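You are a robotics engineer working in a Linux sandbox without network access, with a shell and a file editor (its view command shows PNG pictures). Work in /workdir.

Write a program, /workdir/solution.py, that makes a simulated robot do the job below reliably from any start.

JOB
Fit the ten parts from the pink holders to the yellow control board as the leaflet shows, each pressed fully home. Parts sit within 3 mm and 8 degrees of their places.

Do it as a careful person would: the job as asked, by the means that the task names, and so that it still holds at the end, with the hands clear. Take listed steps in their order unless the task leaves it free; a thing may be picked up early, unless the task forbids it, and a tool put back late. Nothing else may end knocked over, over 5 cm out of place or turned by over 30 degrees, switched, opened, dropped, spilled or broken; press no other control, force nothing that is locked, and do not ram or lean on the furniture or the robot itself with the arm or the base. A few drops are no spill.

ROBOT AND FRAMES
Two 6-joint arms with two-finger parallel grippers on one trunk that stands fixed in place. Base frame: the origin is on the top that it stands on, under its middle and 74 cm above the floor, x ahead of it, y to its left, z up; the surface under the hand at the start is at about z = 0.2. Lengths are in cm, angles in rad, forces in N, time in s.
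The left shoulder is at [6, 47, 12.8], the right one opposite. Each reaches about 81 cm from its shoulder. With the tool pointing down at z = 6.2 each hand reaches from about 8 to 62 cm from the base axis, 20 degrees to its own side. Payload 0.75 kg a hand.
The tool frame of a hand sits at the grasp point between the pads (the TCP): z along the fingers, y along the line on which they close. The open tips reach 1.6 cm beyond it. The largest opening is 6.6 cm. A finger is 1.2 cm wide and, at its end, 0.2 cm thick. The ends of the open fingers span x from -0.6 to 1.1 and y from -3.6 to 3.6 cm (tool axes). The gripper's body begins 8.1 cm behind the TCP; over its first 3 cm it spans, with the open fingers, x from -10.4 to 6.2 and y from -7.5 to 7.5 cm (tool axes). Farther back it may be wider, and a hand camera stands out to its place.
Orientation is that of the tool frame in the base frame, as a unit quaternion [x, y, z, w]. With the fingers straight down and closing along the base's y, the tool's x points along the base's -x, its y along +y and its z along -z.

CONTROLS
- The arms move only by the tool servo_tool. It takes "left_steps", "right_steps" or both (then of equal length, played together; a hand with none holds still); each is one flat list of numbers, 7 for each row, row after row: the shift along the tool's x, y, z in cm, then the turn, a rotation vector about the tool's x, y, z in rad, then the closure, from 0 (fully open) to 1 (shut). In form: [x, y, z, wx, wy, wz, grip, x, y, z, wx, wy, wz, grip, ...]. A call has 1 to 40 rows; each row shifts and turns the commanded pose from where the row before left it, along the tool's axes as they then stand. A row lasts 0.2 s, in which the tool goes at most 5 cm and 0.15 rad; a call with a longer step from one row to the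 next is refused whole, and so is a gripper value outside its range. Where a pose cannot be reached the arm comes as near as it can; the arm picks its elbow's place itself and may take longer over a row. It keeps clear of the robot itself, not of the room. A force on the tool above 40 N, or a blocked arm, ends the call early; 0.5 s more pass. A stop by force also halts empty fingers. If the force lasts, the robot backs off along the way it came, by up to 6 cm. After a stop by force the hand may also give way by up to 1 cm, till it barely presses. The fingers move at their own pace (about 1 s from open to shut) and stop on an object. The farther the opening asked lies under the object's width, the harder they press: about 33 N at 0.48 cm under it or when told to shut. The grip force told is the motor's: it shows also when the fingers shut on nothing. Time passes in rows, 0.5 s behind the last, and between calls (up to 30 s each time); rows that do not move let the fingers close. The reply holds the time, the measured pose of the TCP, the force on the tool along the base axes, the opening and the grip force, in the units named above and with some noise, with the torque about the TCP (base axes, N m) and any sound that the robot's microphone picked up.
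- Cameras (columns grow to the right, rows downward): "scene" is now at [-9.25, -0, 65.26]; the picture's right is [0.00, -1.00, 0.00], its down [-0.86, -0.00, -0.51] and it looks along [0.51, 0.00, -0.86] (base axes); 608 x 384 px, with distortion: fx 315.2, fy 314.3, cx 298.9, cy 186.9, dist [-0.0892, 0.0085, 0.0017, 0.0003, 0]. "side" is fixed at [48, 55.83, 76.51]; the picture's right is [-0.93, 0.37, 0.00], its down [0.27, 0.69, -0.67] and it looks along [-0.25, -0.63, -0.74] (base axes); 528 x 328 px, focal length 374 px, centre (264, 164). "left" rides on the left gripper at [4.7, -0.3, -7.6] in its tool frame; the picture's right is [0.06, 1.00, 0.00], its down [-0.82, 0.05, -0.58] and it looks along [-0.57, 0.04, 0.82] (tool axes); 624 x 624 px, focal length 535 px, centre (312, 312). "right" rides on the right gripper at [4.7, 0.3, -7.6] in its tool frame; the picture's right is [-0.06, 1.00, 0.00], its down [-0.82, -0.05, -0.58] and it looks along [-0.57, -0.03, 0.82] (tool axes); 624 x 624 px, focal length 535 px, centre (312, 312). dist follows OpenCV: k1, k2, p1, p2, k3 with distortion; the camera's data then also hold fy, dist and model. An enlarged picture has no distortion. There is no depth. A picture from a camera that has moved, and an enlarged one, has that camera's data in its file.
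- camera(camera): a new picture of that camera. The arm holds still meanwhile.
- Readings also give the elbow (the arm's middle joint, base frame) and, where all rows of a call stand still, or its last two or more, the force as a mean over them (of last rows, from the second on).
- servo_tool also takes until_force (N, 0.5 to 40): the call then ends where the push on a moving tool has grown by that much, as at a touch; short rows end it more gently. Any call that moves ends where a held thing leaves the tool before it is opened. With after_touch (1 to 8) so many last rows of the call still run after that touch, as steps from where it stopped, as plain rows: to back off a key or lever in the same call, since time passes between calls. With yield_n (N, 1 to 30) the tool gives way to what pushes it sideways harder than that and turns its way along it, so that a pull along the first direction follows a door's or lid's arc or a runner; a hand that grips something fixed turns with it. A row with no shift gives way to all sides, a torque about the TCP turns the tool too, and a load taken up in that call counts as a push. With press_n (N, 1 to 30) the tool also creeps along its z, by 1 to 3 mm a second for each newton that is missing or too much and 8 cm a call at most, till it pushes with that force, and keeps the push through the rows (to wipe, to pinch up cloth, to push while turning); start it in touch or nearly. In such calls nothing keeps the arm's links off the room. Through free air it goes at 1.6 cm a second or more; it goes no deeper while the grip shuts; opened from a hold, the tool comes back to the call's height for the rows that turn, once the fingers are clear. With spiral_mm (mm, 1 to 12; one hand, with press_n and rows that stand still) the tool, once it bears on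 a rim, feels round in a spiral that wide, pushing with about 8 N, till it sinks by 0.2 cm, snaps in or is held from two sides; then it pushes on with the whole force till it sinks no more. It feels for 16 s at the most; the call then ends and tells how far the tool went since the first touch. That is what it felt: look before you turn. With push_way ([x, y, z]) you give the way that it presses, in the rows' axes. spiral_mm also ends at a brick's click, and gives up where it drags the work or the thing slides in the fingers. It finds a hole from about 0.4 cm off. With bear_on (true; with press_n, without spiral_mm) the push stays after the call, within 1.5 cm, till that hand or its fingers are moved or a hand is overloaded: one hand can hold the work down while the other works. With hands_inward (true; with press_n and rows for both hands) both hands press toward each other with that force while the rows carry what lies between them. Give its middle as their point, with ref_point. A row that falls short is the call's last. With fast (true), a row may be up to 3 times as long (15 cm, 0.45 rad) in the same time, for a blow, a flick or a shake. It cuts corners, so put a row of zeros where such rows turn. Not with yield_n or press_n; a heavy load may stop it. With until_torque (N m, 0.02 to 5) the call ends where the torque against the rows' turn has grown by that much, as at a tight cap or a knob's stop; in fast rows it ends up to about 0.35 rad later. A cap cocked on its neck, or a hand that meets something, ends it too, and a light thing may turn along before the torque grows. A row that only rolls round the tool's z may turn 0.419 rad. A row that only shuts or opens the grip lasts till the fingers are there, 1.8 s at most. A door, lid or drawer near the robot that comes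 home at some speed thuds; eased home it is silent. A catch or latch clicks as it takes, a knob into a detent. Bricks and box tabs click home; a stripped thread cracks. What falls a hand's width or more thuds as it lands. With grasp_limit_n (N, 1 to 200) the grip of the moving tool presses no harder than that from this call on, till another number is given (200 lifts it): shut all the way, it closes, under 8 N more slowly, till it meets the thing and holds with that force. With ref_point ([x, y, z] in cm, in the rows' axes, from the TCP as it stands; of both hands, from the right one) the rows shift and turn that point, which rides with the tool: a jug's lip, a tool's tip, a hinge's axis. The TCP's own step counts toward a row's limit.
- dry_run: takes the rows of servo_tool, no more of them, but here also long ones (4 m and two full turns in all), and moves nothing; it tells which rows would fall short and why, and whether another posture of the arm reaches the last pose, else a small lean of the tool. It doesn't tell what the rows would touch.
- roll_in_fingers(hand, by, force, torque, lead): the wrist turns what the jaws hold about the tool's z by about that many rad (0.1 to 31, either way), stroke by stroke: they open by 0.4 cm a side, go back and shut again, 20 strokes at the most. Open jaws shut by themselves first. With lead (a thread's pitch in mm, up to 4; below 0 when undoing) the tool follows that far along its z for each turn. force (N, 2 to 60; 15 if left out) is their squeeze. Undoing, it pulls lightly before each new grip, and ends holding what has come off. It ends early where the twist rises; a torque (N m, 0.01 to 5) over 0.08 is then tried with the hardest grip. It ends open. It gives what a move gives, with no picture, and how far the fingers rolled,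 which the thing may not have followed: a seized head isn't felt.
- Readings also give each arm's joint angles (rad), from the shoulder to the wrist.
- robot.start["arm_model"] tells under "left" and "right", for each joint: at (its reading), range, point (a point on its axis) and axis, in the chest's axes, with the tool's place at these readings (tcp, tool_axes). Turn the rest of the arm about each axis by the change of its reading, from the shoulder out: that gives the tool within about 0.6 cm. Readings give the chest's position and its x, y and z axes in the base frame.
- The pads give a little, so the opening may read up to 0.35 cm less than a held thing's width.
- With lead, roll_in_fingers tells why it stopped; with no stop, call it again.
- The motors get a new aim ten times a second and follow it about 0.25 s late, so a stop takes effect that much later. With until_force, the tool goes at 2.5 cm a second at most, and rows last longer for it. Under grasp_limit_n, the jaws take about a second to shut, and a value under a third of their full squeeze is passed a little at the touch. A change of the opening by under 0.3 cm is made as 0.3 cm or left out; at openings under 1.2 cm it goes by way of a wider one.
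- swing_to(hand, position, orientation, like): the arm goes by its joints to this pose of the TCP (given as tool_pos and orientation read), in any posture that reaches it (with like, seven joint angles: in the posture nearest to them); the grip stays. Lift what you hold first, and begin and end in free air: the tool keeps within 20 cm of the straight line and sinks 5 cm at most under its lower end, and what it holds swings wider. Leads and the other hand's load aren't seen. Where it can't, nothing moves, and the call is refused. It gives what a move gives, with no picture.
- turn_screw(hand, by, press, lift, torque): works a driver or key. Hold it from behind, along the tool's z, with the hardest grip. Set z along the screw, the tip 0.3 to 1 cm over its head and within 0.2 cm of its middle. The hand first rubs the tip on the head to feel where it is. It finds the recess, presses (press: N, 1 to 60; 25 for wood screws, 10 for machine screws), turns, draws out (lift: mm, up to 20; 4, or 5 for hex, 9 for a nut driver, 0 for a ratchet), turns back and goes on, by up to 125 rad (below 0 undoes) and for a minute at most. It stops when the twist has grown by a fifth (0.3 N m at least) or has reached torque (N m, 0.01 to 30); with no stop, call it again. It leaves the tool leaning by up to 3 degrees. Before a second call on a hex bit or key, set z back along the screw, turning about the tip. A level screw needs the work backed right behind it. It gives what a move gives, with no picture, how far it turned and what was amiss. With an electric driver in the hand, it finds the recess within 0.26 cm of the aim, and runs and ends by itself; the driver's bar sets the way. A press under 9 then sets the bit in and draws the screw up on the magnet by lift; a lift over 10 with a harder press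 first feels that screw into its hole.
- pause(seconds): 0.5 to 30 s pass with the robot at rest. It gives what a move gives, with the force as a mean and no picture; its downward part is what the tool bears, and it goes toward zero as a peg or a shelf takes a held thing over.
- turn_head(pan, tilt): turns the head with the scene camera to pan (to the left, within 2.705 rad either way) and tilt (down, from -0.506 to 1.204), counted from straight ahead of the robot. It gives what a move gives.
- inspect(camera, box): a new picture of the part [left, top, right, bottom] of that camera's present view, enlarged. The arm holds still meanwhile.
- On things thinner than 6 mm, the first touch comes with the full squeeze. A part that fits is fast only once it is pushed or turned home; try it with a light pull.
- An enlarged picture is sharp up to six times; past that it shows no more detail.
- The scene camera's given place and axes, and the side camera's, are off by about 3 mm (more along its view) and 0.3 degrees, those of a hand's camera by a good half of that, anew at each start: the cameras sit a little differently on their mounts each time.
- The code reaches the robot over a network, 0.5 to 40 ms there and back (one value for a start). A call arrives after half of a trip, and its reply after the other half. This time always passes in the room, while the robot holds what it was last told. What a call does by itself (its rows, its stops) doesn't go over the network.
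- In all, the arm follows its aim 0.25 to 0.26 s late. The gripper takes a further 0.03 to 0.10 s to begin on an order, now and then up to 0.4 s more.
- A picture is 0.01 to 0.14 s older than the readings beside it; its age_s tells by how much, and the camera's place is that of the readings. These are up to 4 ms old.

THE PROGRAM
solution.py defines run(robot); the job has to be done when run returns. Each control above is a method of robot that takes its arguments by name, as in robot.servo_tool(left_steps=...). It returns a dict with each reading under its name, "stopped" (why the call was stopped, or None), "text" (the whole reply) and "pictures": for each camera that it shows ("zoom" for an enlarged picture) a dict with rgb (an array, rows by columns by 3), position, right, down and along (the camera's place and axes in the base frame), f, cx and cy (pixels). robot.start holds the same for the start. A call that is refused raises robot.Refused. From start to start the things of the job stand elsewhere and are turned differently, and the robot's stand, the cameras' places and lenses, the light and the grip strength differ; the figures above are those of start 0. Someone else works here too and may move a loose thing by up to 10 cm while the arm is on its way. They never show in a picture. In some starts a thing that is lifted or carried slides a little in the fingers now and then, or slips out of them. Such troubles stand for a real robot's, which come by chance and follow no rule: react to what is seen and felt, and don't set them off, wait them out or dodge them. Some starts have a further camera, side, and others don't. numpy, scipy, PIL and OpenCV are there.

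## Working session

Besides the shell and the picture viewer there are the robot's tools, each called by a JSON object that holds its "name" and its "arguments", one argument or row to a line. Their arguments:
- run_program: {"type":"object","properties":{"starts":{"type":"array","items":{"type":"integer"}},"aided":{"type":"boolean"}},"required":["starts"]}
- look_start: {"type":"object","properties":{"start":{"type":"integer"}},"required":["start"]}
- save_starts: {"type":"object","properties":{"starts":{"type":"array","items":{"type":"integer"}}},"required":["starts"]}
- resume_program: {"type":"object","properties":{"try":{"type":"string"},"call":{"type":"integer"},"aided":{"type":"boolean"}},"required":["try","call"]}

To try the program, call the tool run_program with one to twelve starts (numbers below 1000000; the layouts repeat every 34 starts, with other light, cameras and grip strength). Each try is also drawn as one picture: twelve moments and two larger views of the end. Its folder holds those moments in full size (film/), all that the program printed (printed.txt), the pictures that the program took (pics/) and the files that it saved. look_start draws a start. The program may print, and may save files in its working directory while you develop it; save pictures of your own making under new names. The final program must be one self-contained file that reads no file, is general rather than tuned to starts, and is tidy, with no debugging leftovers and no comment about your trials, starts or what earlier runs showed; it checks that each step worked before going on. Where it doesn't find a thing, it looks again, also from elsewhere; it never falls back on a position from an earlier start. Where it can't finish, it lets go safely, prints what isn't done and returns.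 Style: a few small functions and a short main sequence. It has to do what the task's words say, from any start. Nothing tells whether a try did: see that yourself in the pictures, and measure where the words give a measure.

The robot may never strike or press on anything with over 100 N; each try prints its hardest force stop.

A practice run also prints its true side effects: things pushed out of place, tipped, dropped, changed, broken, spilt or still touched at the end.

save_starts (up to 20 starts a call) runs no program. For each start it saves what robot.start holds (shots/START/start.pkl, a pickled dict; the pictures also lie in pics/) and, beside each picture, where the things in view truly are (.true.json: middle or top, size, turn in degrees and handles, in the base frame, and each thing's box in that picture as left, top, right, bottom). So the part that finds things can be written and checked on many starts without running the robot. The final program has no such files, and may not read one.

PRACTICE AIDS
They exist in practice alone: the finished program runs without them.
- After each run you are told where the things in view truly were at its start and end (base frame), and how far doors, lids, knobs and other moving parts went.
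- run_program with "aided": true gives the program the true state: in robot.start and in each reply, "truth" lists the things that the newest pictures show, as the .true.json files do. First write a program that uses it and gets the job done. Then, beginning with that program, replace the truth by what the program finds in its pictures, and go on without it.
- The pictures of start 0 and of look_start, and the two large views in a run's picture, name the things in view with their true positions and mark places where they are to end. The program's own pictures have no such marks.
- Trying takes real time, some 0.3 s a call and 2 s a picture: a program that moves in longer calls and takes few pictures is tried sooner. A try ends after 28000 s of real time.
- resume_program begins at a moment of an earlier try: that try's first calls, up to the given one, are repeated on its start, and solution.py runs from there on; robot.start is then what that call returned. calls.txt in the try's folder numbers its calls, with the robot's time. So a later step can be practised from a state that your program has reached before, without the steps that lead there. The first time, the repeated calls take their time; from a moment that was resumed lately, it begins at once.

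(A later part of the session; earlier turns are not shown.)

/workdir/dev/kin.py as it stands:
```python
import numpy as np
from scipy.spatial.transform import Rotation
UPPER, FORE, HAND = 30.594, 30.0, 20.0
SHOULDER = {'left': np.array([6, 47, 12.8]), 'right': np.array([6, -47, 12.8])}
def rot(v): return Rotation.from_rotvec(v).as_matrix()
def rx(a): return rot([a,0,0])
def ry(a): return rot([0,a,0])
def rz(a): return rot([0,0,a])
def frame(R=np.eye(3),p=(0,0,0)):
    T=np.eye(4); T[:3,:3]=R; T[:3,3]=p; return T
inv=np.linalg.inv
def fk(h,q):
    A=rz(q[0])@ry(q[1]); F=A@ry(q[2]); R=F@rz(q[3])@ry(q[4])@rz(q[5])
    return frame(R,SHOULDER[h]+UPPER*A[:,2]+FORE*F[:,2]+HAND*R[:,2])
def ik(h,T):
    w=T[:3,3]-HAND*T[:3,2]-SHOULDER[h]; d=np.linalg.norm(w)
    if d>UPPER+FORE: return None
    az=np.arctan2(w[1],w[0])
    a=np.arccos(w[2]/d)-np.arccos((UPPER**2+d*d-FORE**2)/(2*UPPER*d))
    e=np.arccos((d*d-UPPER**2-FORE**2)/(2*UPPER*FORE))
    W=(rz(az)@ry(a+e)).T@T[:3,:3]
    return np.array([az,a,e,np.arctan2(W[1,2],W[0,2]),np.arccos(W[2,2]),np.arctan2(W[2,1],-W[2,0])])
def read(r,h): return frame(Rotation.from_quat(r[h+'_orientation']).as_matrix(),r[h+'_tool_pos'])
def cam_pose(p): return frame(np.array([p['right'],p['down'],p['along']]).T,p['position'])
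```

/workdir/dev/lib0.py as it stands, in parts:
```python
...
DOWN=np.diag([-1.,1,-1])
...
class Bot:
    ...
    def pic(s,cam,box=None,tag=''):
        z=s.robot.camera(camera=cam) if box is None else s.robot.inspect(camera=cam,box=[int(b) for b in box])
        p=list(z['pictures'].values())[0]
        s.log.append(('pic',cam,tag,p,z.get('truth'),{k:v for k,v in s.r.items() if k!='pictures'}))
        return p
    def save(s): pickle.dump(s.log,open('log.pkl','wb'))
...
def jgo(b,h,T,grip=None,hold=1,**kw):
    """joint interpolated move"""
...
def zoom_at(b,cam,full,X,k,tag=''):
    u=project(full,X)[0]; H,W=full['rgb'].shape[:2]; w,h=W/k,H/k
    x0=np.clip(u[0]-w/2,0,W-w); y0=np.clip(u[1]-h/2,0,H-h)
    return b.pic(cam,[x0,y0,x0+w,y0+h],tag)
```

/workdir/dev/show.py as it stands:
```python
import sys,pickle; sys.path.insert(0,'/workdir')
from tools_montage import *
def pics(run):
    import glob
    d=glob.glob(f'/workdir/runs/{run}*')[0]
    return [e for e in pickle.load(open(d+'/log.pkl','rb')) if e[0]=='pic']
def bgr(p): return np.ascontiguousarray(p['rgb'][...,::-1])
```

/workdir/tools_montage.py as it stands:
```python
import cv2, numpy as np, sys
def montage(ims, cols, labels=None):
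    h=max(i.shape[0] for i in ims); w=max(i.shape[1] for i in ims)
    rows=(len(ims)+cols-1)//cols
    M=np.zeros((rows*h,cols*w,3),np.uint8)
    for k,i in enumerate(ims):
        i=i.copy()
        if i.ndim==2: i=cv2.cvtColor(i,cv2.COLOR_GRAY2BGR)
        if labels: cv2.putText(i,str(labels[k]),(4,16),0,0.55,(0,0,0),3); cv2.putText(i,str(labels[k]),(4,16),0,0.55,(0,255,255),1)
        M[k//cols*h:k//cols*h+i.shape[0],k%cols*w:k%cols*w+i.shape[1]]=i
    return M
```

View /workdir/tmp/a.png

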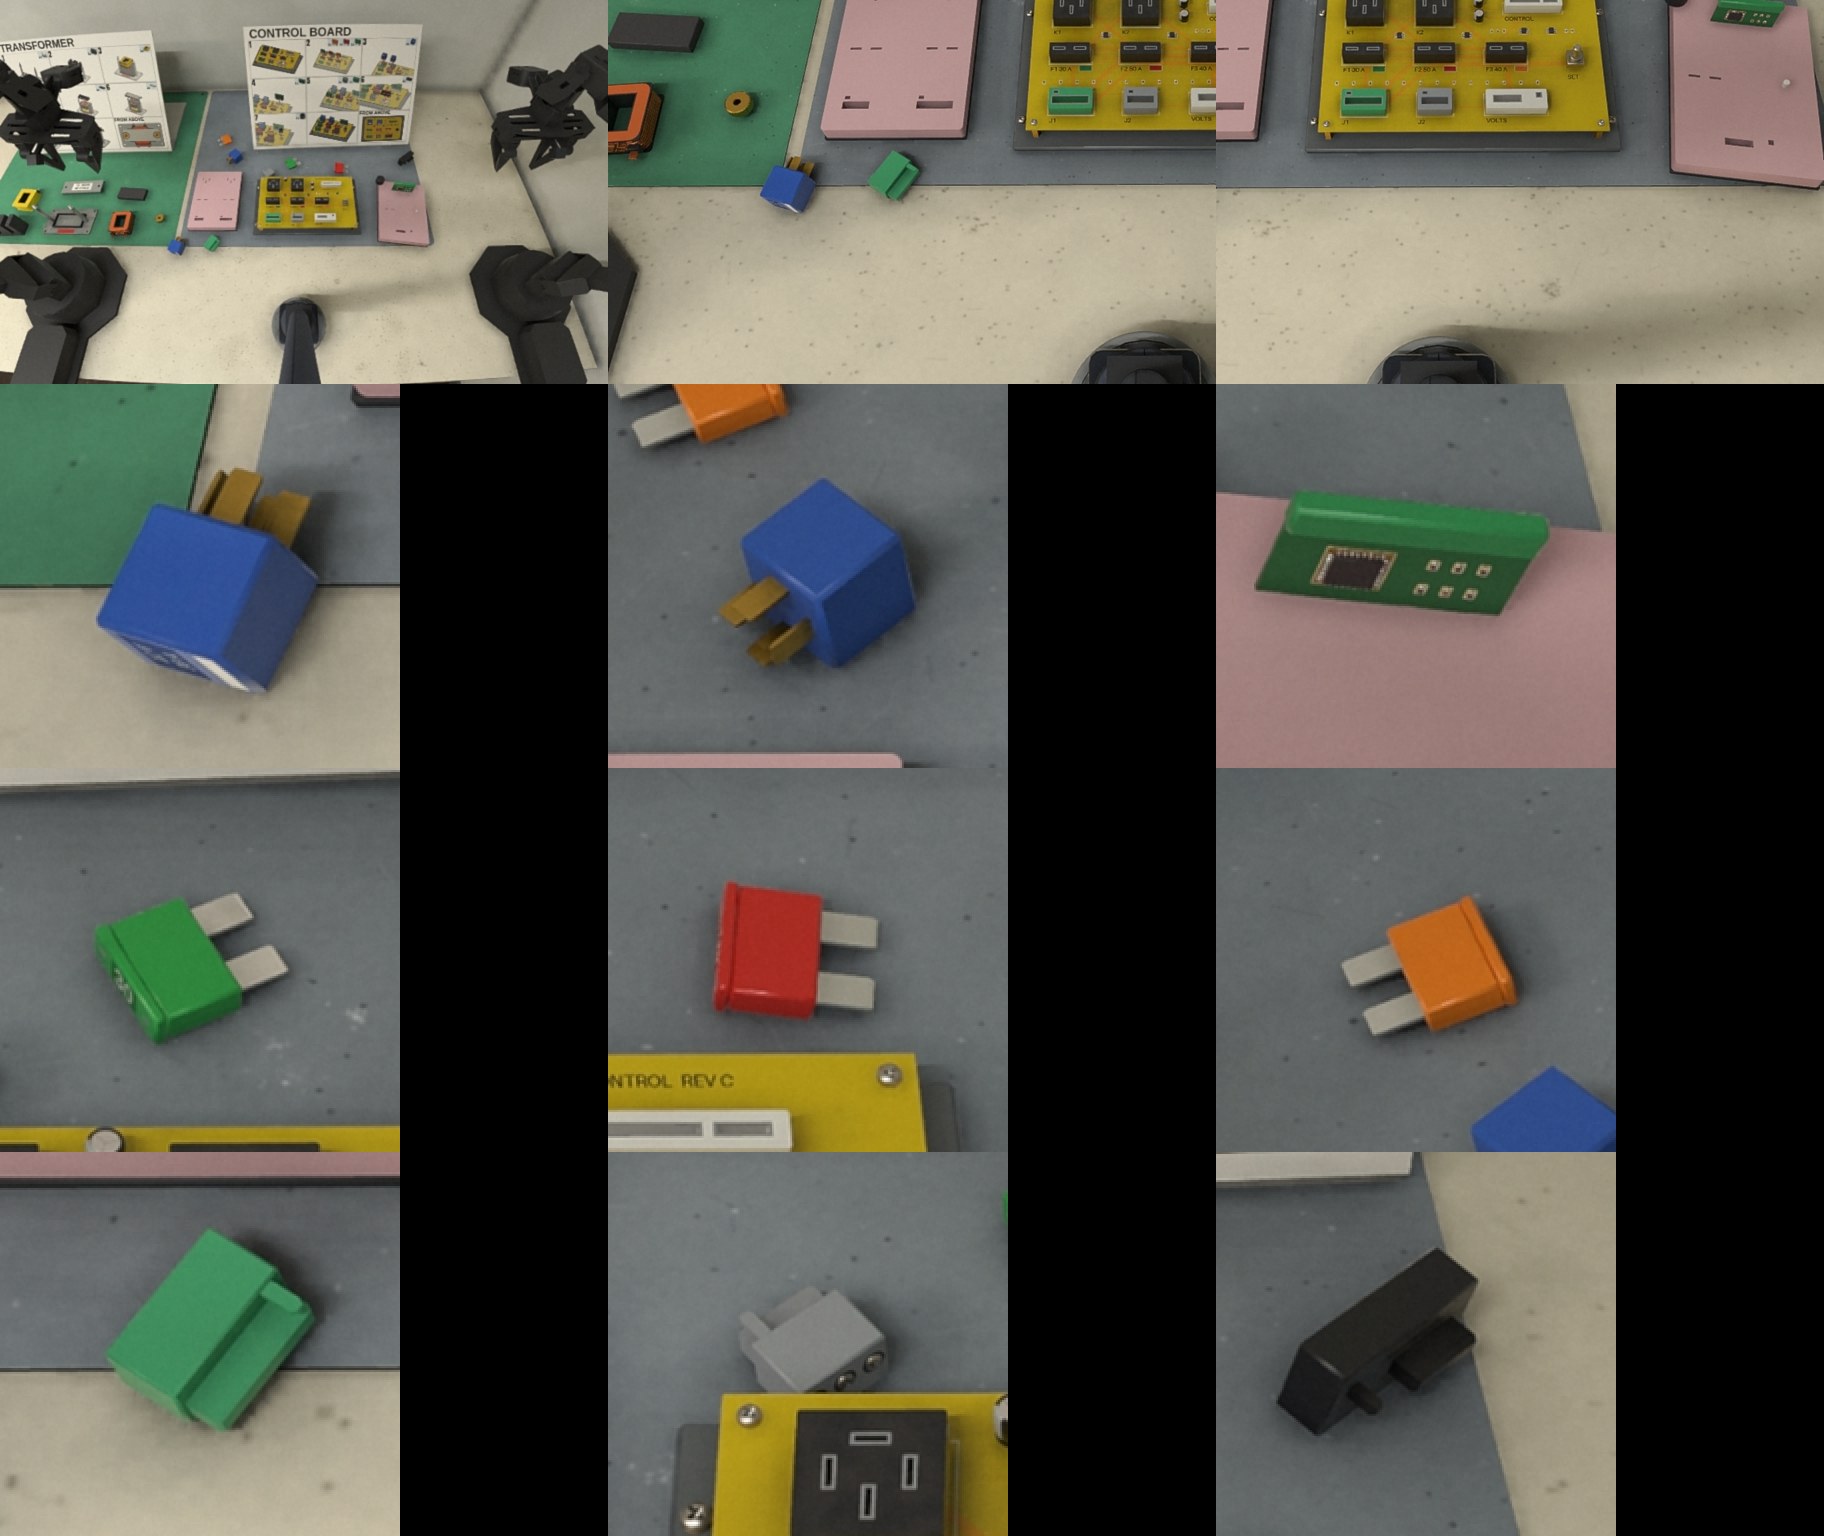

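{"name": "run_program", "arguments": {
  "starts": [1,2,3,4,5,6,7,8,9,10,11,12],
  "aided": true
}}

```text
start 1: the program ran to its end; ended at 6 s after 20 calls; force stops 0; side effects: none; picture: runs/008_start1/film.png
truly, at the start (base frame, cm): blue plug-in relay middle [48.1, 27.1, 1.5], turned -145.0 degrees; blue plug-in relay middle [46.9, -5.1, 1.5], turned -107.0 degrees; green controller card middle [41.2, -23.2, 3.2], turned -93.0 degrees; green blade fuse middle [42.1, 5.4, 0.6], turned 17.0 degrees; red blade fuse middle [47.1, 9.7, 0.6], turned -178.0 degrees; orange blade fuse middle [21.7, 13.5, 0.5], turned -115.0 degrees; green terminal plug middle [44.4, 19.8, 0.9], turned 136.0 degrees; grey terminal plug middle [19.3, 9.0, 1.1], turned 88.0 degrees; red display module middle [23.9, -18.3, 1.1], turned 109.0 degrees; black knob middle [28.1, -33.0, 1.0], turned -24.0 degrees; pink parts holder middle [33.5, 19.5, 1.1], turned -90.0 degrees; pink parts holder middle [35.8, -22.9, 1.4], turned -93.0 degrees; brass thumb nut middle [28.4, 32.2, 0.9], turned 90.0 degrees; ferrite bar middle [35.5, 41.0, 0.7], turned -94.0 degrees; copper secondary coil middle [26.6, 41.0, 1.2], turned -86.0 degrees; control board leaflet middle [62.5, -3.2, 13.4], turned -90.0 degrees
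truly, at the end (base frame, cm): blue plug-in relay middle [48.1, 27.1, 1.5], turned -145.0 degrees; blue plug-in relay middle [46.9, -5.1, 1.5], turned -107.0 degrees; green controller card middle [41.2, -23.2, 3.2], turned -93.0 degrees; green blade fuse middle [42.1, 5.4, 0.6], turned 17.0 degrees; red blade fuse middle [47.1, 9.7, 0.6], turned -178.0 degrees; orange blade fuse middle [21.7, 13.5, 0.5], turned -115.0 degrees; green terminal plug middle [44.4, 19.8, 0.9], turned 136.0 degrees; grey terminal plug middle [19.3, 9.0, 1.1], turned 88.0 degrees; red display module middle [23.9, -18.3, 1.1], turned 109.0 degrees; black knob middle [28.1, -33.0, 1.0], turned -24.0 degrees; copper secondary coil middle [26.6, 41.0, 1.2], turned -86.0 degrees; brass thumb nut middle [28.4, 32.2, 0.9], turned 90.0 degrees; ferrite bar middle [35.5, 41.0, 0.7], turned -94.0 degrees; transformer foot plate middle [28.0, 55.0, 4.2], turned -90.0 degrees; pink parts holder middle [35.8, -22.9, 1.4], turned -93.0 degrees; pink parts holder middle [33.5, 19.5, 1.1], turned -90.0 degrees

start 2: the program ran to its end; ended at 7 s after 20 calls; force stops 0; side effects: none; picture: runs/008_start2/film.png
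truly, at the start (base frame, cm): blue plug-in relay middle [30.6, 11.6, 1.5], turned 123.0 degrees; blue plug-in relay middle [46.6, 10.3, 1.5], turned -168.0 degrees; green controller card middle [40.6, -24.5, 3.2], turned -72.0 degrees; green blade fuse middle [40.1, 8.3, 0.8], turned 90.0 degrees; red blade fuse middle [42.0, -10.3, 0.6], turned -178.0 degrees; orange blade fuse middle [24.0, 10.6, 0.8], turned -175.0 degrees; green terminal plug middle [23.0, 4.7, 0.9], turned 102.0 degrees; grey terminal plug middle [22.0, 26.7, 0.9], turned -66.0 degrees; red display module middle [41.7, -33.0, 1.1], turned 172.0 degrees; black knob middle [42.2, -17.9, 1.0], turned 179.0 degrees; pink parts holder middle [35.5, -26.2, 1.4], turned -72.0 degrees; pink parts holder middle [30.5, 20.3, 1.1], turned -87.0 degrees; control board leaflet middle [62.2, -4.0, 13.4], turned -92.0 degrees; brass thumb nut middle [28.4, 32.2, 0.9], turned 90.0 degrees; ferrite bar middle [35.4, 41.0, 0.7], turned -94.0 degrees; copper secondary coil middle [26.6, 41.0, 1.2], turned -86.0 degrees
truly, at the end (base frame, cm): blue plug-in relay middle [30.6, 11.6, 1.5], turned 123.0 degrees; blue plug-in relay middle [46.6, 10.3, 1.5], turned -168.0 degrees; green controller card middle [40.6, -24.5, 3.2], turned -72.0 degrees; green blade fuse middle [40.1, 8.3, 0.8], turned 90.0 degrees; red blade fuse middle [42.0, -10.3, 0.6], turned -178.0 degrees; orange blade fuse middle [24.0, 10.6, 0.8], turned -175.0 degrees; green terminal plug middle [23.0, 4.7, 0.9], turned 102.0 degrees; grey terminal plug middle [22.0, 26.7, 0.9], turned -66.0 degrees; red display module middle [41.7, -33.0, 1.1], turned 172.0 degrees; black knob middle [42.2, -17.9, 1.0], turned 179.0 degrees; copper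 secondary coil middle [26.6, 41.0, 1.2], turned -86.0 degrees; brass thumb nut middle [28.4, 32.2, 0.9], turned 90.0 degrees; ferrite bar middle [35.4, 41.0, 0.7], turned -94.0 degrees; pink parts holder middle [35.5, -26.2, 1.4], turned -72.0 degrees; transformer foot plate middle [27.9, 55.0, 4.2], turned -90.0 degrees; pink parts holder middle [30.5, 20.3, 1.1], turned -87.0 degrees
STOP stopped in row 5 (right hand): the arm was blocked; the commanded pose is now the measured one

start 3: the program ran to its end; ended at 6 s after 20 calls; force stops 0; side effects: none; picture: runs/008_start3/film.png
truly, at the start (base frame, cm): blue plug-in relay middle [40.1, 0.3, 1.5], turned -13.0 degrees; blue plug-in relay middle [42.4, 28.4, 1.5], turned -90.0 degrees; green controller card middle [28.5, -26.2, 3.2], turned -78.0 degrees; green blade fuse middle [40.9, -12.0, 0.6], turned -90.0 degrees; red blade fuse middle [42.3, -26.8, 0.6], turned -174.0 degrees; orange blade fuse middle [38.0, 13.8, 0.6], turned -30.0 degrees; green terminal plug middle [40.1, 5.8, 0.9], turned -28.0 degrees; grey terminal plug middle [32.4, 16.0, 0.9], turned -11.0 degrees; red display module middle [15.5, -14.3, 1.1], turned -107.0 degrees; black knob middle [39.2, -18.7, 1.0], turned -88.0 degrees; control board leaflet middle [55.8, -0.4, 13.4], turned -95.0 degrees; pink parts holder middle [28.5, 23.2, 1.1], turned -93.0 degrees; pink parts holder middle [23.3, -27.4, 1.4], turned -78.0 degrees; brass thumb nut middle [23.4, 32.2, 0.9], turned 90.0 degrees; ferrite bar middle [30.4, 41.0, 0.7], turned -94.0 degrees; copper secondary coil middle [21.6, 41.0, 1.2], turned -86.0 degrees
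truly, at the end (base frame, cm): blue plug-in relay middle [40.1, 0.3, 1.5], turned -13.0 degrees; blue plug-in relay middle [42.4, 28.4, 1.5], turned -90.0 degrees; green controller card middle [28.5, -26.2, 3.2], turned -78.0 degrees; green blade fuse middle [40.9, -12.0, 0.6], turned -90.0 degrees; red blade fuse middle [42.3, -26.8, 0.6], turned -174.0 degrees; orange blade fuse middle [38.0, 13.8, 0.6], turned -30.0 degrees; green terminal plug middle [40.1, 5.8, 0.9], turned -28.0 degrees; grey terminal plug middle [32.4, 16.0, 0.9], turned -11.0 degrees; red display module middle [15.5, -14.3, 1.1], turned -107.0 degrees; black knob middle [39.2, -18.7, 1.0], turned -88.0 degrees; copper secondary coil middle [21.6, 41.0, 1.2], turned -86.0 degrees; brass thumb nut middle [23.4, 32.2, 0.9], turned 90.0 degrees; ferrite bar middle [30.4, 41.0, 0.7], turned -94.0 degrees; pink parts holder middle [23.3, -27.4, 1.4], turned -78.0 degrees; pink parts holder middle [28.5, 23.2, 1.1], turned -93.0 degrees; transformer foot plate middle [22.9, 55.0, 4.2], turned -90.0 degrees
STOP stopped in row 5 (right hand): the arm was blocked (upper arm on something outside); the commanded pose is now the measured one

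start 4: the program ran to its end; ended at 7 s after 20 calls; force stops 0; side effects: none; picture: runs/008_start4/film.png
truly, at the start (base frame, cm): blue plug-in relay middle [36.5, -5.7, 1.6], turned 0.0 degrees; blue plug-in relay middle [17.0, 24.9, 1.5], turned 178.0 degrees; green controller card middle [37.4, -27.8, 3.2], turned -101.0 degrees; green blade fuse middle [43.4, 15.1, 0.6], turned 79.0 degrees; red blade fuse middle [16.8, -22.7, 0.6], turned 131.0 degrees; orange blade fuse middle [14.8, -2.1, 0.4], turned -115.0 degrees; green terminal plug middle [37.6, 12.7, 0.9], turned 64.0 degrees; grey terminal plug middle [42.3, 25.7, 0.9], turned 152.0 degrees; red display module middle [17.1, -9.2, 1.2], turned 140.0 degrees; black knob middle [28.6, -30.5, 2.8], turned -123.0 degrees; pink parts holder middle [32.1, -26.8, 1.4], turned -101.0 degrees; control board leaflet middle [53.7, -10.1, 13.4], turned -88.0 degrees; pink parts holder middle [29.8, 21.4, 1.1], turned -101.0 degrees; brass thumb nut middle [23.4, 32.2, 0.9], turned 90.0 degrees
truly, at the end (base frame, cm): blue plug-in relay middle [36.5, -5.7, 1.6], turned 0.0 degrees; blue plug-in relay middle [17.0, 24.9, 1.5], turned 178.0 degrees; green controller card middle [37.4, -27.8, 3.2], turned -101.0 degrees; green blade fuse middle [43.4, 15.1, 0.6], turned 79.0 degrees; red blade fuse middle [16.8, -22.7, 0.6], turned 131.0 degrees; orange blade fuse middle [14.8, -2.1, 0.4], turned -115.0 degrees; green terminal plug middle [37.6, 12.7, 0.9], turned 64.0 degrees; grey terminal plug middle [42.3, 25.7, 0.9], turned 152.0 degrees; red display module middle [17.1, -9.2, 1.2], turned 140.0 degrees; black knob middle [28.6, -30.5, 2.8], turned -123.0 degrees; copper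 secondary coil middle [21.6, 41.0, 1.2], turned -86.0 degrees; brass thumb nut middle [23.4, 32.2, 0.9], turned 90.0 degrees; ferrite bar middle [30.5, 41.0, 0.7], turned -94.0 degrees; pink parts holder middle [32.1, -26.8, 1.4], turned -101.0 degrees; pink parts holder middle [29.8, 21.4, 1.1], turned -101.0 degrees; transformer foot plate middle [22.9, 55.0, 4.2], turned -90.0 degrees
STOP stopped in row 7 (right hand): the arm was blocked (upper arm on something outside); the commanded pose is now the measured one

start 5: the program ran to its end; ended at 6 s after 20 calls; force stops 0; side effects: none; picture: runs/008_start5/film.png
truly, at the start (base frame, cm): blue plug-in relay middle [40.2, 10.8, 1.5], turned 31.0 degrees; blue plug-in relay middle [18.0, 2.2, 1.5], turned -171.0 degrees; green controller card middle [33.6, -23.9, 3.2], turned -97.0 degrees; green blade fuse middle [18.0, 29.4, 0.6], turned 156.0 degrees; red blade fuse middle [41.5, -15.1, 0.6], turned 58.0 degrees; orange blade fuse middle [42.2, -5.6, 0.6], turned -172.0 degrees; green terminal plug middle [26.0, 15.0, 0.9], turned -89.0 degrees; grey terminal plug middle [19.6, 11.3, 1.2], turned 120.0 degrees; red display module middle [41.5, -26.3, 1.3], turned 15.0 degrees; black knob middle [14.0, -28.7, 1.0], turned -99.0 degrees; pink parts holder middle [28.2, -23.3, 1.4], turned -97.0 degrees; pink parts holder middle [31.7, 21.8, 1.1], turned -99.0 degrees; control board leaflet middle [56.9, -0.5, 13.4], turned -89.0 degrees; brass thumb nut middle [23.4, 32.2, 0.9], turned 90.0 degrees; copper secondary coil middle [21.6, 41.0, 1.2], turned -86.0 degrees; ferrite bar middle [30.5, 41.0, 0.7], turned -94.0 degrees
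truly, at the end (base frame, cm): blue plug-in relay middle [40.2, 10.8, 1.5], turned 31.0 degrees; blue plug-in relay middle [18.0, 2.2, 1.5], turned -171.0 degrees; green controller card middle [33.6, -23.9, 3.2], turned -97.0 degrees; green blade fuse middle [18.0, 29.4, 0.6], turned 156.0 degrees; red blade fuse middle [41.5, -15.1, 0.6], turned 58.0 degrees; orange blade fuse middle [42.2, -5.6, 0.6], turned -172.0 degrees; green terminal plug middle [26.0, 15.0, 0.9], turned -89.0 degrees; grey terminal plug middle [19.6, 11.3, 1.2], turned 120.0 degrees; red display module middle [41.5, -26.3, 1.3], turned 15.0 degrees; black knob middle [14.0, -28.7, 1.0], turned -99.0 degrees; copper secondary coil middle [21.6, 41.0, 1.2], turned -86.0 degrees; brass thumb nut middle [23.4, 32.2, 0.9], turned 90.0 degrees; ferrite bar middle [30.5, 41.0, 0.7], turned -94.0 degrees; pink parts holder middle [28.2, -23.3, 1.4], turned -97.0 degrees; transformer foot plate middle [23.0, 55.0, 4.2], turned -90.0 degrees; pink parts holder middle [31.7, 21.8, 1.1], turned -99.0 degrees
STOP stopped in row 6 (right hand): the arm was blocked (upper arm on something outside); the commanded pose is now the measured one

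start 6: the program ran to its end; ended at 6 s after 20 calls; force stops 0; side effects: none; picture: runs/008_start6/film.png
truly, at the start (base frame, cm): blue plug-in relay middle [23.0, 11.0, 1.8], turned 90.0 degrees; blue plug-in relay middle [41.5, 16.3, 1.5], turned 134.0 degrees; green controller card middle [37.1, -28.5, 3.2], turned -104.0 degrees; green blade fuse middle [16.9, -0.7, 0.6], turned 150.0 degrees; red blade fuse middle [42.7, -12.0, 0.6], turned -97.0 degrees; orange blade fuse middle [51.5, 22.5, 0.6], turned -80.0 degrees; green terminal plug middle [17.3, 23.3, 0.9], turned 50.0 degrees; grey terminal plug middle [41.0, 3.5, 0.9], turned 160.0 degrees; red display module middle [40.5, -6.0, 1.1], turned 147.0 degrees; black knob middle [22.6, -27.9, 1.1], turned 74.0 degrees; pink parts holder middle [28.5, 19.5, 1.1], turned -90.0 degrees; pink parts holder middle [31.8, -27.2, 1.4], turned -104.0 degrees; brass thumb nut middle [23.4, 32.2, 0.9], turned 90.0 degrees; control board leaflet middle [56.6, -4.6, 13.4], turned -88.0 degrees; ferrite bar middle [30.5, 41.0, 0.7], turned -94.0 degrees; copper secondary coil middle [21.6, 41.0, 1.2], turned -86.0 degrees
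truly, at the end (base frame, cm): blue plug-in relay middle [23.0, 11.0, 1.8], turned 90.0 degrees; blue plug-in relay middle [41.5, 16.3, 1.5], turned 134.0 degrees; green controller card middle [37.1, -28.5, 3.2], turned -104.0 degrees; green blade fuse middle [16.9, -0.7, 0.6], turned 150.0 degrees; red blade fuse middle [42.7, -12.0, 0.6], turned -97.0 degrees; orange blade fuse middle [51.5, 22.5, 0.6], turned -80.0 degrees; green terminal plug middle [17.3, 23.3, 0.9], turned 50.0 degrees; grey terminal plug middle [41.0, 3.5, 0.9], turned 160.0 degrees; red display module middle [40.5, -6.0, 1.1], turned 147.0 degrees; black knob middle [22.6, -27.9, 1.1], turned 74.0 degrees; copper secondary coil middle [21.6, 41.0, 1.2], turned -86.0 degrees; brass thumb nut middle [23.4, 32.2, 0.9], turned 90.0 degrees; ferrite bar middle [30.5, 41.0, 0.7], turned -94.0 degrees; pink parts holder middle [31.8, -27.2, 1.4], turned -104.0 degrees; transformer foot plate middle [23.0, 55.0, 4.2], turned -90.0 degrees; pink parts holder middle [28.5, 19.5, 1.1], turned -90.0 degrees
STOP stopped in row 8 (right hand): the arm was blocked; the commanded pose is now the measured one

start 7: the program ran to its end; ended at 6 s after 20 calls; force stops 0; side effects: none; picture: runs/008_start7/film.png
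truly, at the start (base frame, cm): blue plug-in relay middle [51.3, 21.1, 1.5], turned 78.0 degrees; blue plug-in relay middle [39.9, 5.9, 1.9], turned 58.0 degrees; green controller card middle [42.8, -29.5, 3.2], turned -87.0 degrees; green blade fuse middle [24.1, -5.3, 1.0], turned -179.0 degrees; red blade fuse middle [22.9, -28.5, 0.6], turned 136.0 degrees; orange blade fuse middle [20.2, 1.2, 0.4], turned 97.0 degrees; green terminal plug middle [22.0, -15.2, 0.9], turned -97.0 degrees; grey terminal plug middle [42.3, -0.9, 0.9], turned 176.0 degrees; red display module middle [44.8, -7.7, 1.2], turned 180.0 degrees; black knob middle [40.8, -20.9, 1.1], turned -178.0 degrees; yellow primary coil middle [34.0, 64.0, 1.2], turned -95.0 degrees; pink parts holder middle [37.4, -29.8, 1.4], turned -87.0 degrees; three-legged ferrite core middle [25.5, 64.5, 2.9], turned -87.0 degrees; steel clamp yoke middle [37.5, 50.0, 0.7], turned -88.0 degrees; transformer foot plate middle [28.0, 50.0, 4.2], turned -90.0 degrees; transformer leaflet middle [58.8, 50.0, 13.4], turned -90.0 degrees
truly, at the end (base frame, cm): blue plug-in relay middle [51.3, 21.1, 1.5], turned 78.0 degrees; blue plug-in relay middle [39.9, 5.9, 1.9], turned 58.0 degrees; green controller card middle [42.8, -29.5, 3.2], turned -87.0 degrees; green blade fuse middle [24.1, -5.3, 1.0], turned -179.0 degrees; red blade fuse middle [22.9, -28.5, 0.6], turned 136.0 degrees; orange blade fuse middle [20.2, 1.2, 0.4], turned 97.0 degrees; green terminal plug middle [22.0, -15.2, 0.9], turned -97.0 degrees; grey terminal plug middle [42.3, -0.9, 0.9], turned 176.0 degrees; red display module middle [44.8, -7.7, 1.2], turned 180.0 degrees; black knob middle [40.8, -20.9, 1.1], turned -178.0 degrees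; copper secondary coil middle [26.6, 36.0, 1.2], turned -86.0 degrees; brass thumb nut middle [28.4, 27.2, 0.9], turned 90.0 degrees; transformer foot plate middle [28.0, 50.0, 4.2], turned -90.0 degrees; ferrite bar middle [35.5, 36.0, 0.7], turned -94.0 degrees; pink parts holder middle [37.4, -29.8, 1.4], turned -87.0 degrees; steel clamp yoke middle [37.5, 50.0, 0.7], turned -88.0 degrees

start 8: the program ran to its end; ended at 6 s after 20 calls; force stops 0; side effects: none; picture: runs/008_start8/film.png
truly, at the start (base frame, cm): blue plug-in relay middle [16.7, 22.3, 1.5], turned 168.0 degrees; blue plug-in relay middle [37.4, -0.8, 1.5], turned -160.0 degrees; green controller card middle [33.9, -23.5, 3.2], turned -90.0 degrees; green blade fuse middle [41.3, 18.7, 0.6], turned -133.0 degrees; red blade fuse middle [40.9, -17.9, 0.6], turned -109.0 degrees; orange blade fuse middle [39.4, 10.0, 0.6], turned 10.0 degrees; green terminal plug middle [18.1, 10.8, 0.9], turned -55.0 degrees; grey terminal plug middle [16.6, -3.3, 0.8], turned 24.0 degrees; red display module middle [15.3, -18.4, 1.2], turned -45.0 degrees; black knob middle [36.9, -11.3, 1.0], turned -61.0 degrees; pink parts holder middle [28.5, -23.5, 1.4], turned -90.0 degrees; pink parts holder middle [28.4, 19.5, 1.1], turned -90.0 degrees; control board leaflet middle [55.3, -3.1, 13.4], turned -90.0 degrees; brass thumb nut middle [23.4, 32.2, 0.9], turned 90.0 degrees; ferrite bar middle [30.4, 41.0, 0.7], turned -94.0 degrees; copper secondary coil middle [21.6, 41.0, 1.2], turned -86.0 degrees
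truly, at the end (base frame, cm): blue plug-in relay middle [16.7, 22.3, 1.5], turned 168.0 degrees; blue plug-in relay middle [37.4, -0.8, 1.5], turned -160.0 degrees; green controller card middle [33.9, -23.5, 3.2], turned -90.0 degrees; green blade fuse middle [41.3, 18.7, 0.6], turned -133.0 degrees; red blade fuse middle [40.9, -17.9, 0.6], turned -109.0 degrees; orange blade fuse middle [39.4, 10.0, 0.6], turned 10.0 degrees; green terminal plug middle [18.1, 10.8, 0.9], turned -55.0 degrees; grey terminal plug middle [16.6, -3.3, 0.8], turned 24.0 degrees; red display module middle [15.3, -18.4, 1.2], turned -45.0 degrees; black knob middle [36.9, -11.3, 1.0], turned -61.0 degrees; copper secondary coil middle [21.6, 41.0, 1.2], turned -86.0 degrees; brass thumb nut middle [23.4, 32.2, 0.9], turned 90.0 degrees; ferrite bar middle [30.4, 41.0, 0.7], turned -94.0 degrees; pink parts holder middle [28.5, -23.5, 1.4], turned -90.0 degrees; transformer foot plate middle [22.9, 55.0, 4.2], turned -90.0 degrees; pink parts holder middle [28.4, 19.5, 1.1], turned -90.0 degrees
STOP stopped in row 8 (right hand): the arm was blocked (upper arm on something outside); the commanded pose is now the measured one

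start 9: the program ran to its end; ended at 6 s after 20 calls; force stops 0; side effects: none; picture: runs/008_start9/film.png
truly, at the start (base frame, cm): blue plug-in relay middle [21.4, 23.2, 1.4], turned 180.0 degrees; blue plug-in relay middle [46.7, 12.7, 1.5], turned -59.0 degrees; green controller card middle [29.2, -25.6, 3.2], turned -98.0 degrees; green blade fuse middle [21.5, 11.2, 0.5], turned 5.0 degrees; red blade fuse middle [45.0, -20.0, 0.6], turned 109.0 degrees; orange blade fuse middle [50.8, 25.7, 0.6], turned 119.0 degrees; green terminal plug middle [47.6, 2.4, 0.9], turned 145.0 degrees; grey terminal plug middle [41.6, -6.3, 0.9], turned -90.0 degrees; red display module middle [21.5, -16.1, 1.2], turned 16.0 degrees; black knob middle [33.8, -20.1, 1.0], turned -88.0 degrees; pink parts holder middle [33.5, 19.5, 1.1], turned -90.0 degrees; pink parts holder middle [23.9, -24.9, 1.4], turned -98.0 degrees; control board leaflet middle [62.3, 0.7, 13.4], turned -92.0 degrees; brass thumb nut middle [28.4, 32.2, 0.9], turned 90.0 degrees; ferrite bar middle [35.5, 41.0, 0.7], turned -94.0 degrees; copper secondary coil middle [26.6, 41.0, 1.2], turned -86.0 degrees
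truly, at the end (base frame, cm): blue plug-in relay middle [21.4, 23.2, 1.4], turned 180.0 degrees; blue plug-in relay middle [46.7, 12.7, 1.5], turned -59.0 degrees; green controller card middle [29.2, -25.6, 3.2], turned -98.0 degrees; green blade fuse middle [21.5, 11.2, 0.5], turned 5.0 degrees; red blade fuse middle [45.0, -20.0, 0.6], turned 109.0 degrees; orange blade fuse middle [50.8, 25.7, 0.6], turned 119.0 degrees; green terminal plug middle [47.6, 2.4, 0.9], turned 145.0 degrees; grey terminal plug middle [41.6, -6.3, 0.9], turned -90.0 degrees; red display module middle [21.5, -16.1, 1.2], turned 16.0 degrees; black knob middle [33.8, -20.1, 1.0], turned -88.0 degrees; copper secondary coil middle [26.6, 41.0, 1.2], turned -86.0 degrees; brass thumb nut middle [28.4, 32.2, 0.9], turned 90.0 degrees; pink parts holder middle [23.9, -24.9, 1.4], turned -98.0 degrees; ferrite bar middle [35.5, 41.0, 0.7], turned -94.0 degrees; transformer foot plate middle [28.0, 55.0, 4.2], turned -90.0 degrees; pink parts holder middle [33.5, 19.5, 1.1], turned -90.0 degrees
STOP stopped in row 7 (right hand): the arm was blocked (upper arm on something outside); the commanded pose is now the measured one

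start 10: the program ran to its end; ended at 6 s after 20 calls; force stops 0; side effects: none; picture: runs/008_start10/film.png
truly, at the start (base frame, cm): blue plug-in relay middle [18.0, 8.7, 1.5], turned -166.0 degrees; blue plug-in relay middle [53.5, 19.8, 1.5], turned 62.0 degrees; green controller card middle [30.8, -26.0, 3.2], turned -105.0 degrees; green blade fuse middle [43.2, 20.8, 0.6], turned -55.0 degrees; red blade fuse middle [39.5, -8.2, 0.6], turned -95.0 degrees; orange blade fuse middle [16.9, 22.3, 0.6], turned 118.0 degrees; green terminal plug middle [17.3, -2.0, 0.9], turned 112.0 degrees; grey terminal plug middle [37.7, -2.6, 0.9], turned -57.0 degrees; red display module middle [41.4, -29.5, 1.3], turned 38.0 degrees; black knob middle [40.7, -13.3, 1.0], turned 116.0 degrees; pink parts holder middle [28.5, 19.5, 1.1], turned -90.0 degrees; pink parts holder middle [25.6, -24.6, 1.4], turned -105.0 degrees; control board leaflet middle [54.8, -8.4, 13.4], turned -92.0 degrees; brass thumb nut middle [23.4, 32.2, 0.9], turned 90.0 degrees; ferrite bar middle [30.5, 41.0, 0.7], turned -94.0 degrees
truly, at the end (base frame, cm): blue plug-in relay middle [18.0, 8.7, 1.5], turned -166.0 degrees; blue plug-in relay middle [53.5, 19.8, 1.5], turned 62.0 degrees; green controller card middle [30.8, -26.0, 3.2], turned -105.0 degrees; green blade fuse middle [43.2, 20.8, 0.6], turned -55.0 degrees; red blade fuse middle [39.5, -8.2, 0.6], turned -95.0 degrees; orange blade fuse middle [16.9, 22.3, 0.6], turned 118.0 degrees; green terminal plug middle [17.3, -2.0, 0.9], turned 112.0 degrees; grey terminal plug middle [37.7, -2.6, 0.9], turned -57.0 degrees; red display module middle [41.4, -29.5, 1.3], turned 38.0 degrees; black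 knob middle [40.7, -13.3, 1.0], turned 116.0 degrees; copper secondary coil middle [21.6, 41.0, 1.2], turned -86.0 degrees; brass thumb nut middle [23.4, 32.2, 0.9], turned 90.0 degrees; ferrite bar middle [30.5, 41.0, 0.7], turned -94.0 degrees; pink parts holder middle [25.6, -24.6, 1.4], turned -105.0 degrees; transformer foot plate middle [23.0, 55.0, 4.2], turned -90.0 degrees; steel clamp yoke middle [32.5, 55.0, 0.7], turned -88.0 degrees
STOP stopped in row 5 (right hand): the arm was blocked (upper arm on something outside); the commanded pose is now the measured one

start 11: the program ran to its end; ended at 6 s after 20 calls; force stops 0; side effects: none; picture: runs/008_start11/film.png
truly, at the start (base frame, cm): blue plug-in relay middle [18.0, 19.3, 1.5], turned 98.0 degrees; blue plug-in relay middle [41.2, -10.7, 1.5], turned -63.0 degrees; green controller card middle [22.1, -24.7, 3.2], turned -72.0 degrees; green blade fuse middle [15.6, -2.4, 0.5], turned 169.0 degrees; red blade fuse middle [36.0, 9.0, 0.8], turned 132.0 degrees; orange blade fuse middle [18.5, 13.6, 0.6], turned -40.0 degrees; green terminal plug middle [41.0, 0.2, 0.9], turned -36.0 degrees; grey terminal plug middle [40.3, 19.3, 0.9], turned 132.0 degrees; red display module middle [37.3, -22.6, 1.3], turned 177.0 degrees; black knob middle [35.3, -15.0, 1.0], turned -64.0 degrees; pink parts holder middle [30.7, 20.1, 1.1], turned -91.0 degrees; pink parts holder middle [16.9, -26.3, 1.4], turned -72.0 degrees; brass thumb nut middle [23.4, 32.2, 0.9], turned 90.0 degrees; control board leaflet middle [57.3, -5.7, 13.4], turned -93.0 degrees; ferrite bar middle [30.5, 41.0, 0.7], turned -94.0 degrees; copper secondary coil middle [21.6, 41.0, 1.2], turned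 -86.0 degrees
truly, at the end (base frame, cm): blue plug-in relay middle [18.0, 19.3, 1.5], turned 98.0 degrees; blue plug-in relay middle [41.2, -10.7, 1.5], turned -63.0 degrees; green controller card middle [22.1, -24.7, 3.2], turned -72.0 degrees; green blade fuse middle [15.6, -2.4, 0.5], turned 169.0 degrees; red blade fuse middle [36.0, 9.0, 0.8], turned 132.0 degrees; orange blade fuse middle [18.5, 13.6, 0.6], turned -40.0 degrees; green terminal plug middle [41.0, 0.2, 0.9], turned -36.0 degrees; grey terminal plug middle [40.3, 19.3, 0.9], turned 132.0 degrees; red display module middle [37.3, -22.6, 1.3], turned 177.0 degrees; black knob middle [35.3, -15.0, 1.0], turned -64.0 degrees; copper secondary coil middle [21.6, 41.0, 1.2], turned -86.0 degrees; brass thumb nut middle [23.4, 32.2, 0.9], turned 90.0 degrees; ferrite bar middle [30.5, 41.0, 0.7], turned -94.0 degrees; pink parts holder middle [16.9, -26.3, 1.4], turned -72.0 degrees; transformer foot plate middle [23.0, 55.0, 4.2], turned -90.0 degrees; steel clamp yoke middle [32.5, 55.0, 0.7], turned -88.0 degrees
STOP stopped in row 8 (right hand): the arm was blocked; the commanded pose is now the measured one

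start 12: the program ran to its end; ended at 6 s after 20 calls; force stops 0; side effects: none; picture: runs/008_start12/film.png
truly, at the start (base frame, cm): blue plug-in relay middle [45.6, 16.1, 1.5], turned 160.0 degrees; blue plug-in relay middle [21.7, 8.3, 1.5], turned -179.0 degrees; green controller card middle [34.1, -29.8, 3.2], turned -57.0 degrees; green blade fuse middle [47.4, -6.8, 0.6], turned 19.0 degrees; red blade fuse middle [41.0, -9.0, 0.8], turned -113.0 degrees; orange blade fuse middle [41.1, 26.5, 0.6], turned 171.0 degrees; green terminal plug middle [42.3, 1.5, 0.9], turned -8.0 degrees; grey terminal plug middle [47.2, 8.9, 0.9], turned 91.0 degrees; red display module middle [42.9, -20.2, 1.3], turned -113.0 degrees; black knob middle [46.3, -31.9, 1.0], turned 140.0 degrees; pink parts holder middle [29.6, -32.7, 1.4], turned -57.0 degrees; pink parts holder middle [33.5, 14.5, 1.1], turned -90.0 degrees; brass thumb nut middle [28.4, 27.2, 0.9], turned 90.0 degrees; control board leaflet middle [63.3, -1.6, 13.4], turned -89.0 degrees; copper secondary coil middle [26.6, 36.0, 1.2], turned -86.0 degrees; ferrite bar middle [35.5, 36.0, 0.7], turned -94.0 degrees
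truly, at the end (base frame, cm): blue plug-in relay middle [45.6, 16.1, 1.5], turned 160.0 degrees; blue plug-in relay middle [21.7, 8.3, 1.5], turned -179.0 degrees; green controller card middle [34.1, -29.8, 3.2], turned -57.0 degrees; green blade fuse middle [47.4, -6.8, 0.6], turned 19.0 degrees; red blade fuse middle [41.0, -9.0, 0.8], turned -113.0 degrees; orange blade fuse middle [41.1, 26.5, 0.6], turned 171.0 degrees; green terminal plug middle [42.3, 1.5, 0.9], turned -8.0 degrees; grey terminal plug middle [47.2, 8.9, 0.9], turned 91.0 degrees; red display module middle [42.9, -20.2, 1.3], turned -113.0 degrees; black knob middle [46.3, -31.9, 1.0], turned 140.0 degrees; copper secondary coil middle [26.6, 36.0, 1.2], turned -86.0 degrees; pink parts holder middle [29.6, -32.7, 1.4], turned -57.0 degrees; brass thumb nut middle [28.4, 27.2, 0.9], turned 90.0 degrees; transformer foot plate middle [28.0, 50.0, 4.2], turned -90.0 degrees; ferrite bar middle [35.5, 36.0, 0.7], turned -94.0 degrees; steel clamp yoke middle [37.5, 50.0, 0.7], turned -88.0 degrees
```

```bash
cd /workdir; python3 - <<'E'
import sys; sys.path.insert(0,'/workdir/dev')
from show import *
for s in range(1,13):
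    L=pickle.load(open(f'runs/008_start{s}/log.pkl','rb'))
    r=L[1][4]; print(s,r['right_elbow'],r['right_tool_pos'],r['right_joint angles'][:4],r['right_contact_force'],bool(r['stopped']))
cv2.imwrite('tmp/a.png',montage([bgr(pics('008_start2')[0][3]),bgr(pics('008_start7')[0][3]),cv2.imread('shots/7/pics/000_side.png'),cv2.imread('shots/2/pics/000_side.png')],2))
E
```

```text
1 [-3.3, -52.1, 41.51] [22.41, -37.84, 23.57] [0.503, -0.55, 0.0, 2.053] [14.4, 8.2, 4.2] False
2 [-2.4, -51.88, 41.79] [23.32, -36.94, 24.36] [0.527, -0.518, 0.0, 2.005] [-2.1, -4.1, -4.6] True
3 [-1.62, -51.6, 42.1] [23.59, -36.23, 25.28] [0.55, -0.49, 0.0, 1.955] [-1.3, -2.6, -5.0] True
4 [-2.6, -51.78, 41.8] [23.33, -37.3, 23.96] [0.511, -0.524, 0.0, 2.023] [-0.7, -1.1, -3.7] True
5 [-2.5, -51.79, 41.79] [23.45, -37.1, 23.96] [0.517, -0.52, 0.0, 2.021] [-1.3, -4.0, -3.3] True
6 [-1.52, -51.68, 42.09] [23.72, -35.85, 24.69] [0.56, -0.489, 0.0, 1.974] [-2.5, -3.6, -2.7] True
7 [-4.01, -52.7, 41.09] [22.0, -37.81, 24.08] [0.518, -0.583, 0.0, 2.056] [2.5, 2.4, 2.6] False
8 [-1.09, -51.3, 42.19] [24.22, -35.92, 24.31] [0.543, -0.471, 0.0, 1.974] [-0.9, 0.2, -3.3] True
9 [-0.49, -51.11, 42.39] [25.58, -36.25, 23.41] [0.564, -0.45, 0.0, 1.99] [3.6, -3.7, -2.6] True
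10 [-1.99, -51.8, 41.9] [23.37, -36.62, 24.86] [0.538, -0.504, 0.0, 1.979] [-2.5, -1.6, -4.2] True
11 [-2.49, -52.1, 41.71] [23.05, -36.79, 24.21] [0.536, -0.527, 0.0, 2.016] [-1.8, -3.9, -3.9] True
12 [-3.99, -52.79, 41.12] [22.03, -37.7, 24.14] [0.527, -0.583, 0.0, 2.054] [3.4, 3.0, 2.5] False
```

View /workdir/tmp/a.png

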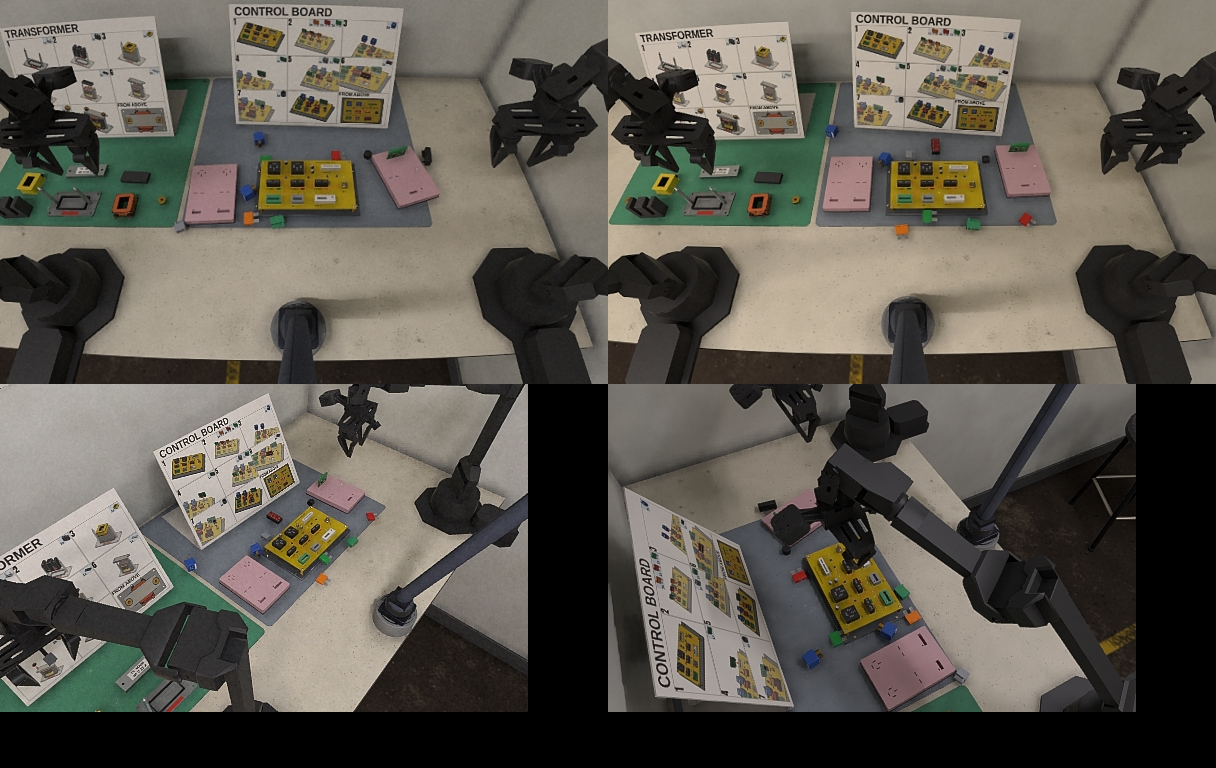

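```bash
cd /workdir
cat > solution.py <<'E'
import sys; sys.path.insert(0,'/workdir/dev')
from lib0 import *
def look(b,h,target,yaw,elev,dist):
    """camera looks at target; elev = angle of the view from vertical"""
    R=rz(yaw)@DOWN@ry(0.61-elev)
    p=np.array(target)-R@(np.array([4.7,0,-7.6])+dist*np.array([-.57,0,.82]))
    jgo(b,h,frame(R,p),hold=2)
    return b.pic(h,tag='board')
def run(robot):
    b=Bot(robot)
    jgo(b,'left',frame(DOWN,[24,34,20])); jgo(b,'right',frame(DOWN,[30,-36,20]))
    b.r=robot.turn_head(pan=0,tilt=1.0)
    full=b.pic('scene',tag='full')
    for X in ([26,3,2],[26,-7,2]): zoom_at(b,'scene',full,X,6,'board')
    zoom_at(b,'scene',full,[26,-2,2],4,'board')
    fs=b.pic('side',tag='full'); zoom_at(b,'side',fs,[26,-2,2],4,'board')
    for h,ys,s in(('right',(-8,-2),1),('left',(5,-1),-1)):
        for y in ys:
            for x in (22.5,30):
                for yaw,el in ((0,.6),(0,.25),(s*1.3,.7),(s*2.8,.6)):
                    look(b,h,[x,y,3],yaw,el,17)
                    b.pic(h,[156,100,468,412],'boardzoom')
        jgo(b,h,frame(DOWN,[26,-8*s,16]))
        jgo(b,h,frame(DOWN,[30,-36*s,20]))
    # gripper outlines, seen square-on by the scene camera
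    c=np.array([-9.25,0,65.26]); P=np.array([16,-4,24.]); v=(P-c)/np.linalg.norm(P-c)
    z=np.array([0,1,0.]); z=z-v*(z@v); z/=np.linalg.norm(z)
    for x in (-v,np.cross(z,v),v):
        R=np.c_[x,np.cross(z,x),z]
        for g in (0,.6):
            try: jgo(b,'right',frame(R,P),grip=g,hold=5)
            except AssertionError as e: print('skip'); continue
            zoom_at(b,'scene',full,P-8*z,2,'grip'); zoom_at(b,'scene',full,P-3*z,5,'grip'); b.pic('right',tag='fingers')
    b.save()
E
```

```text
(no output)
```

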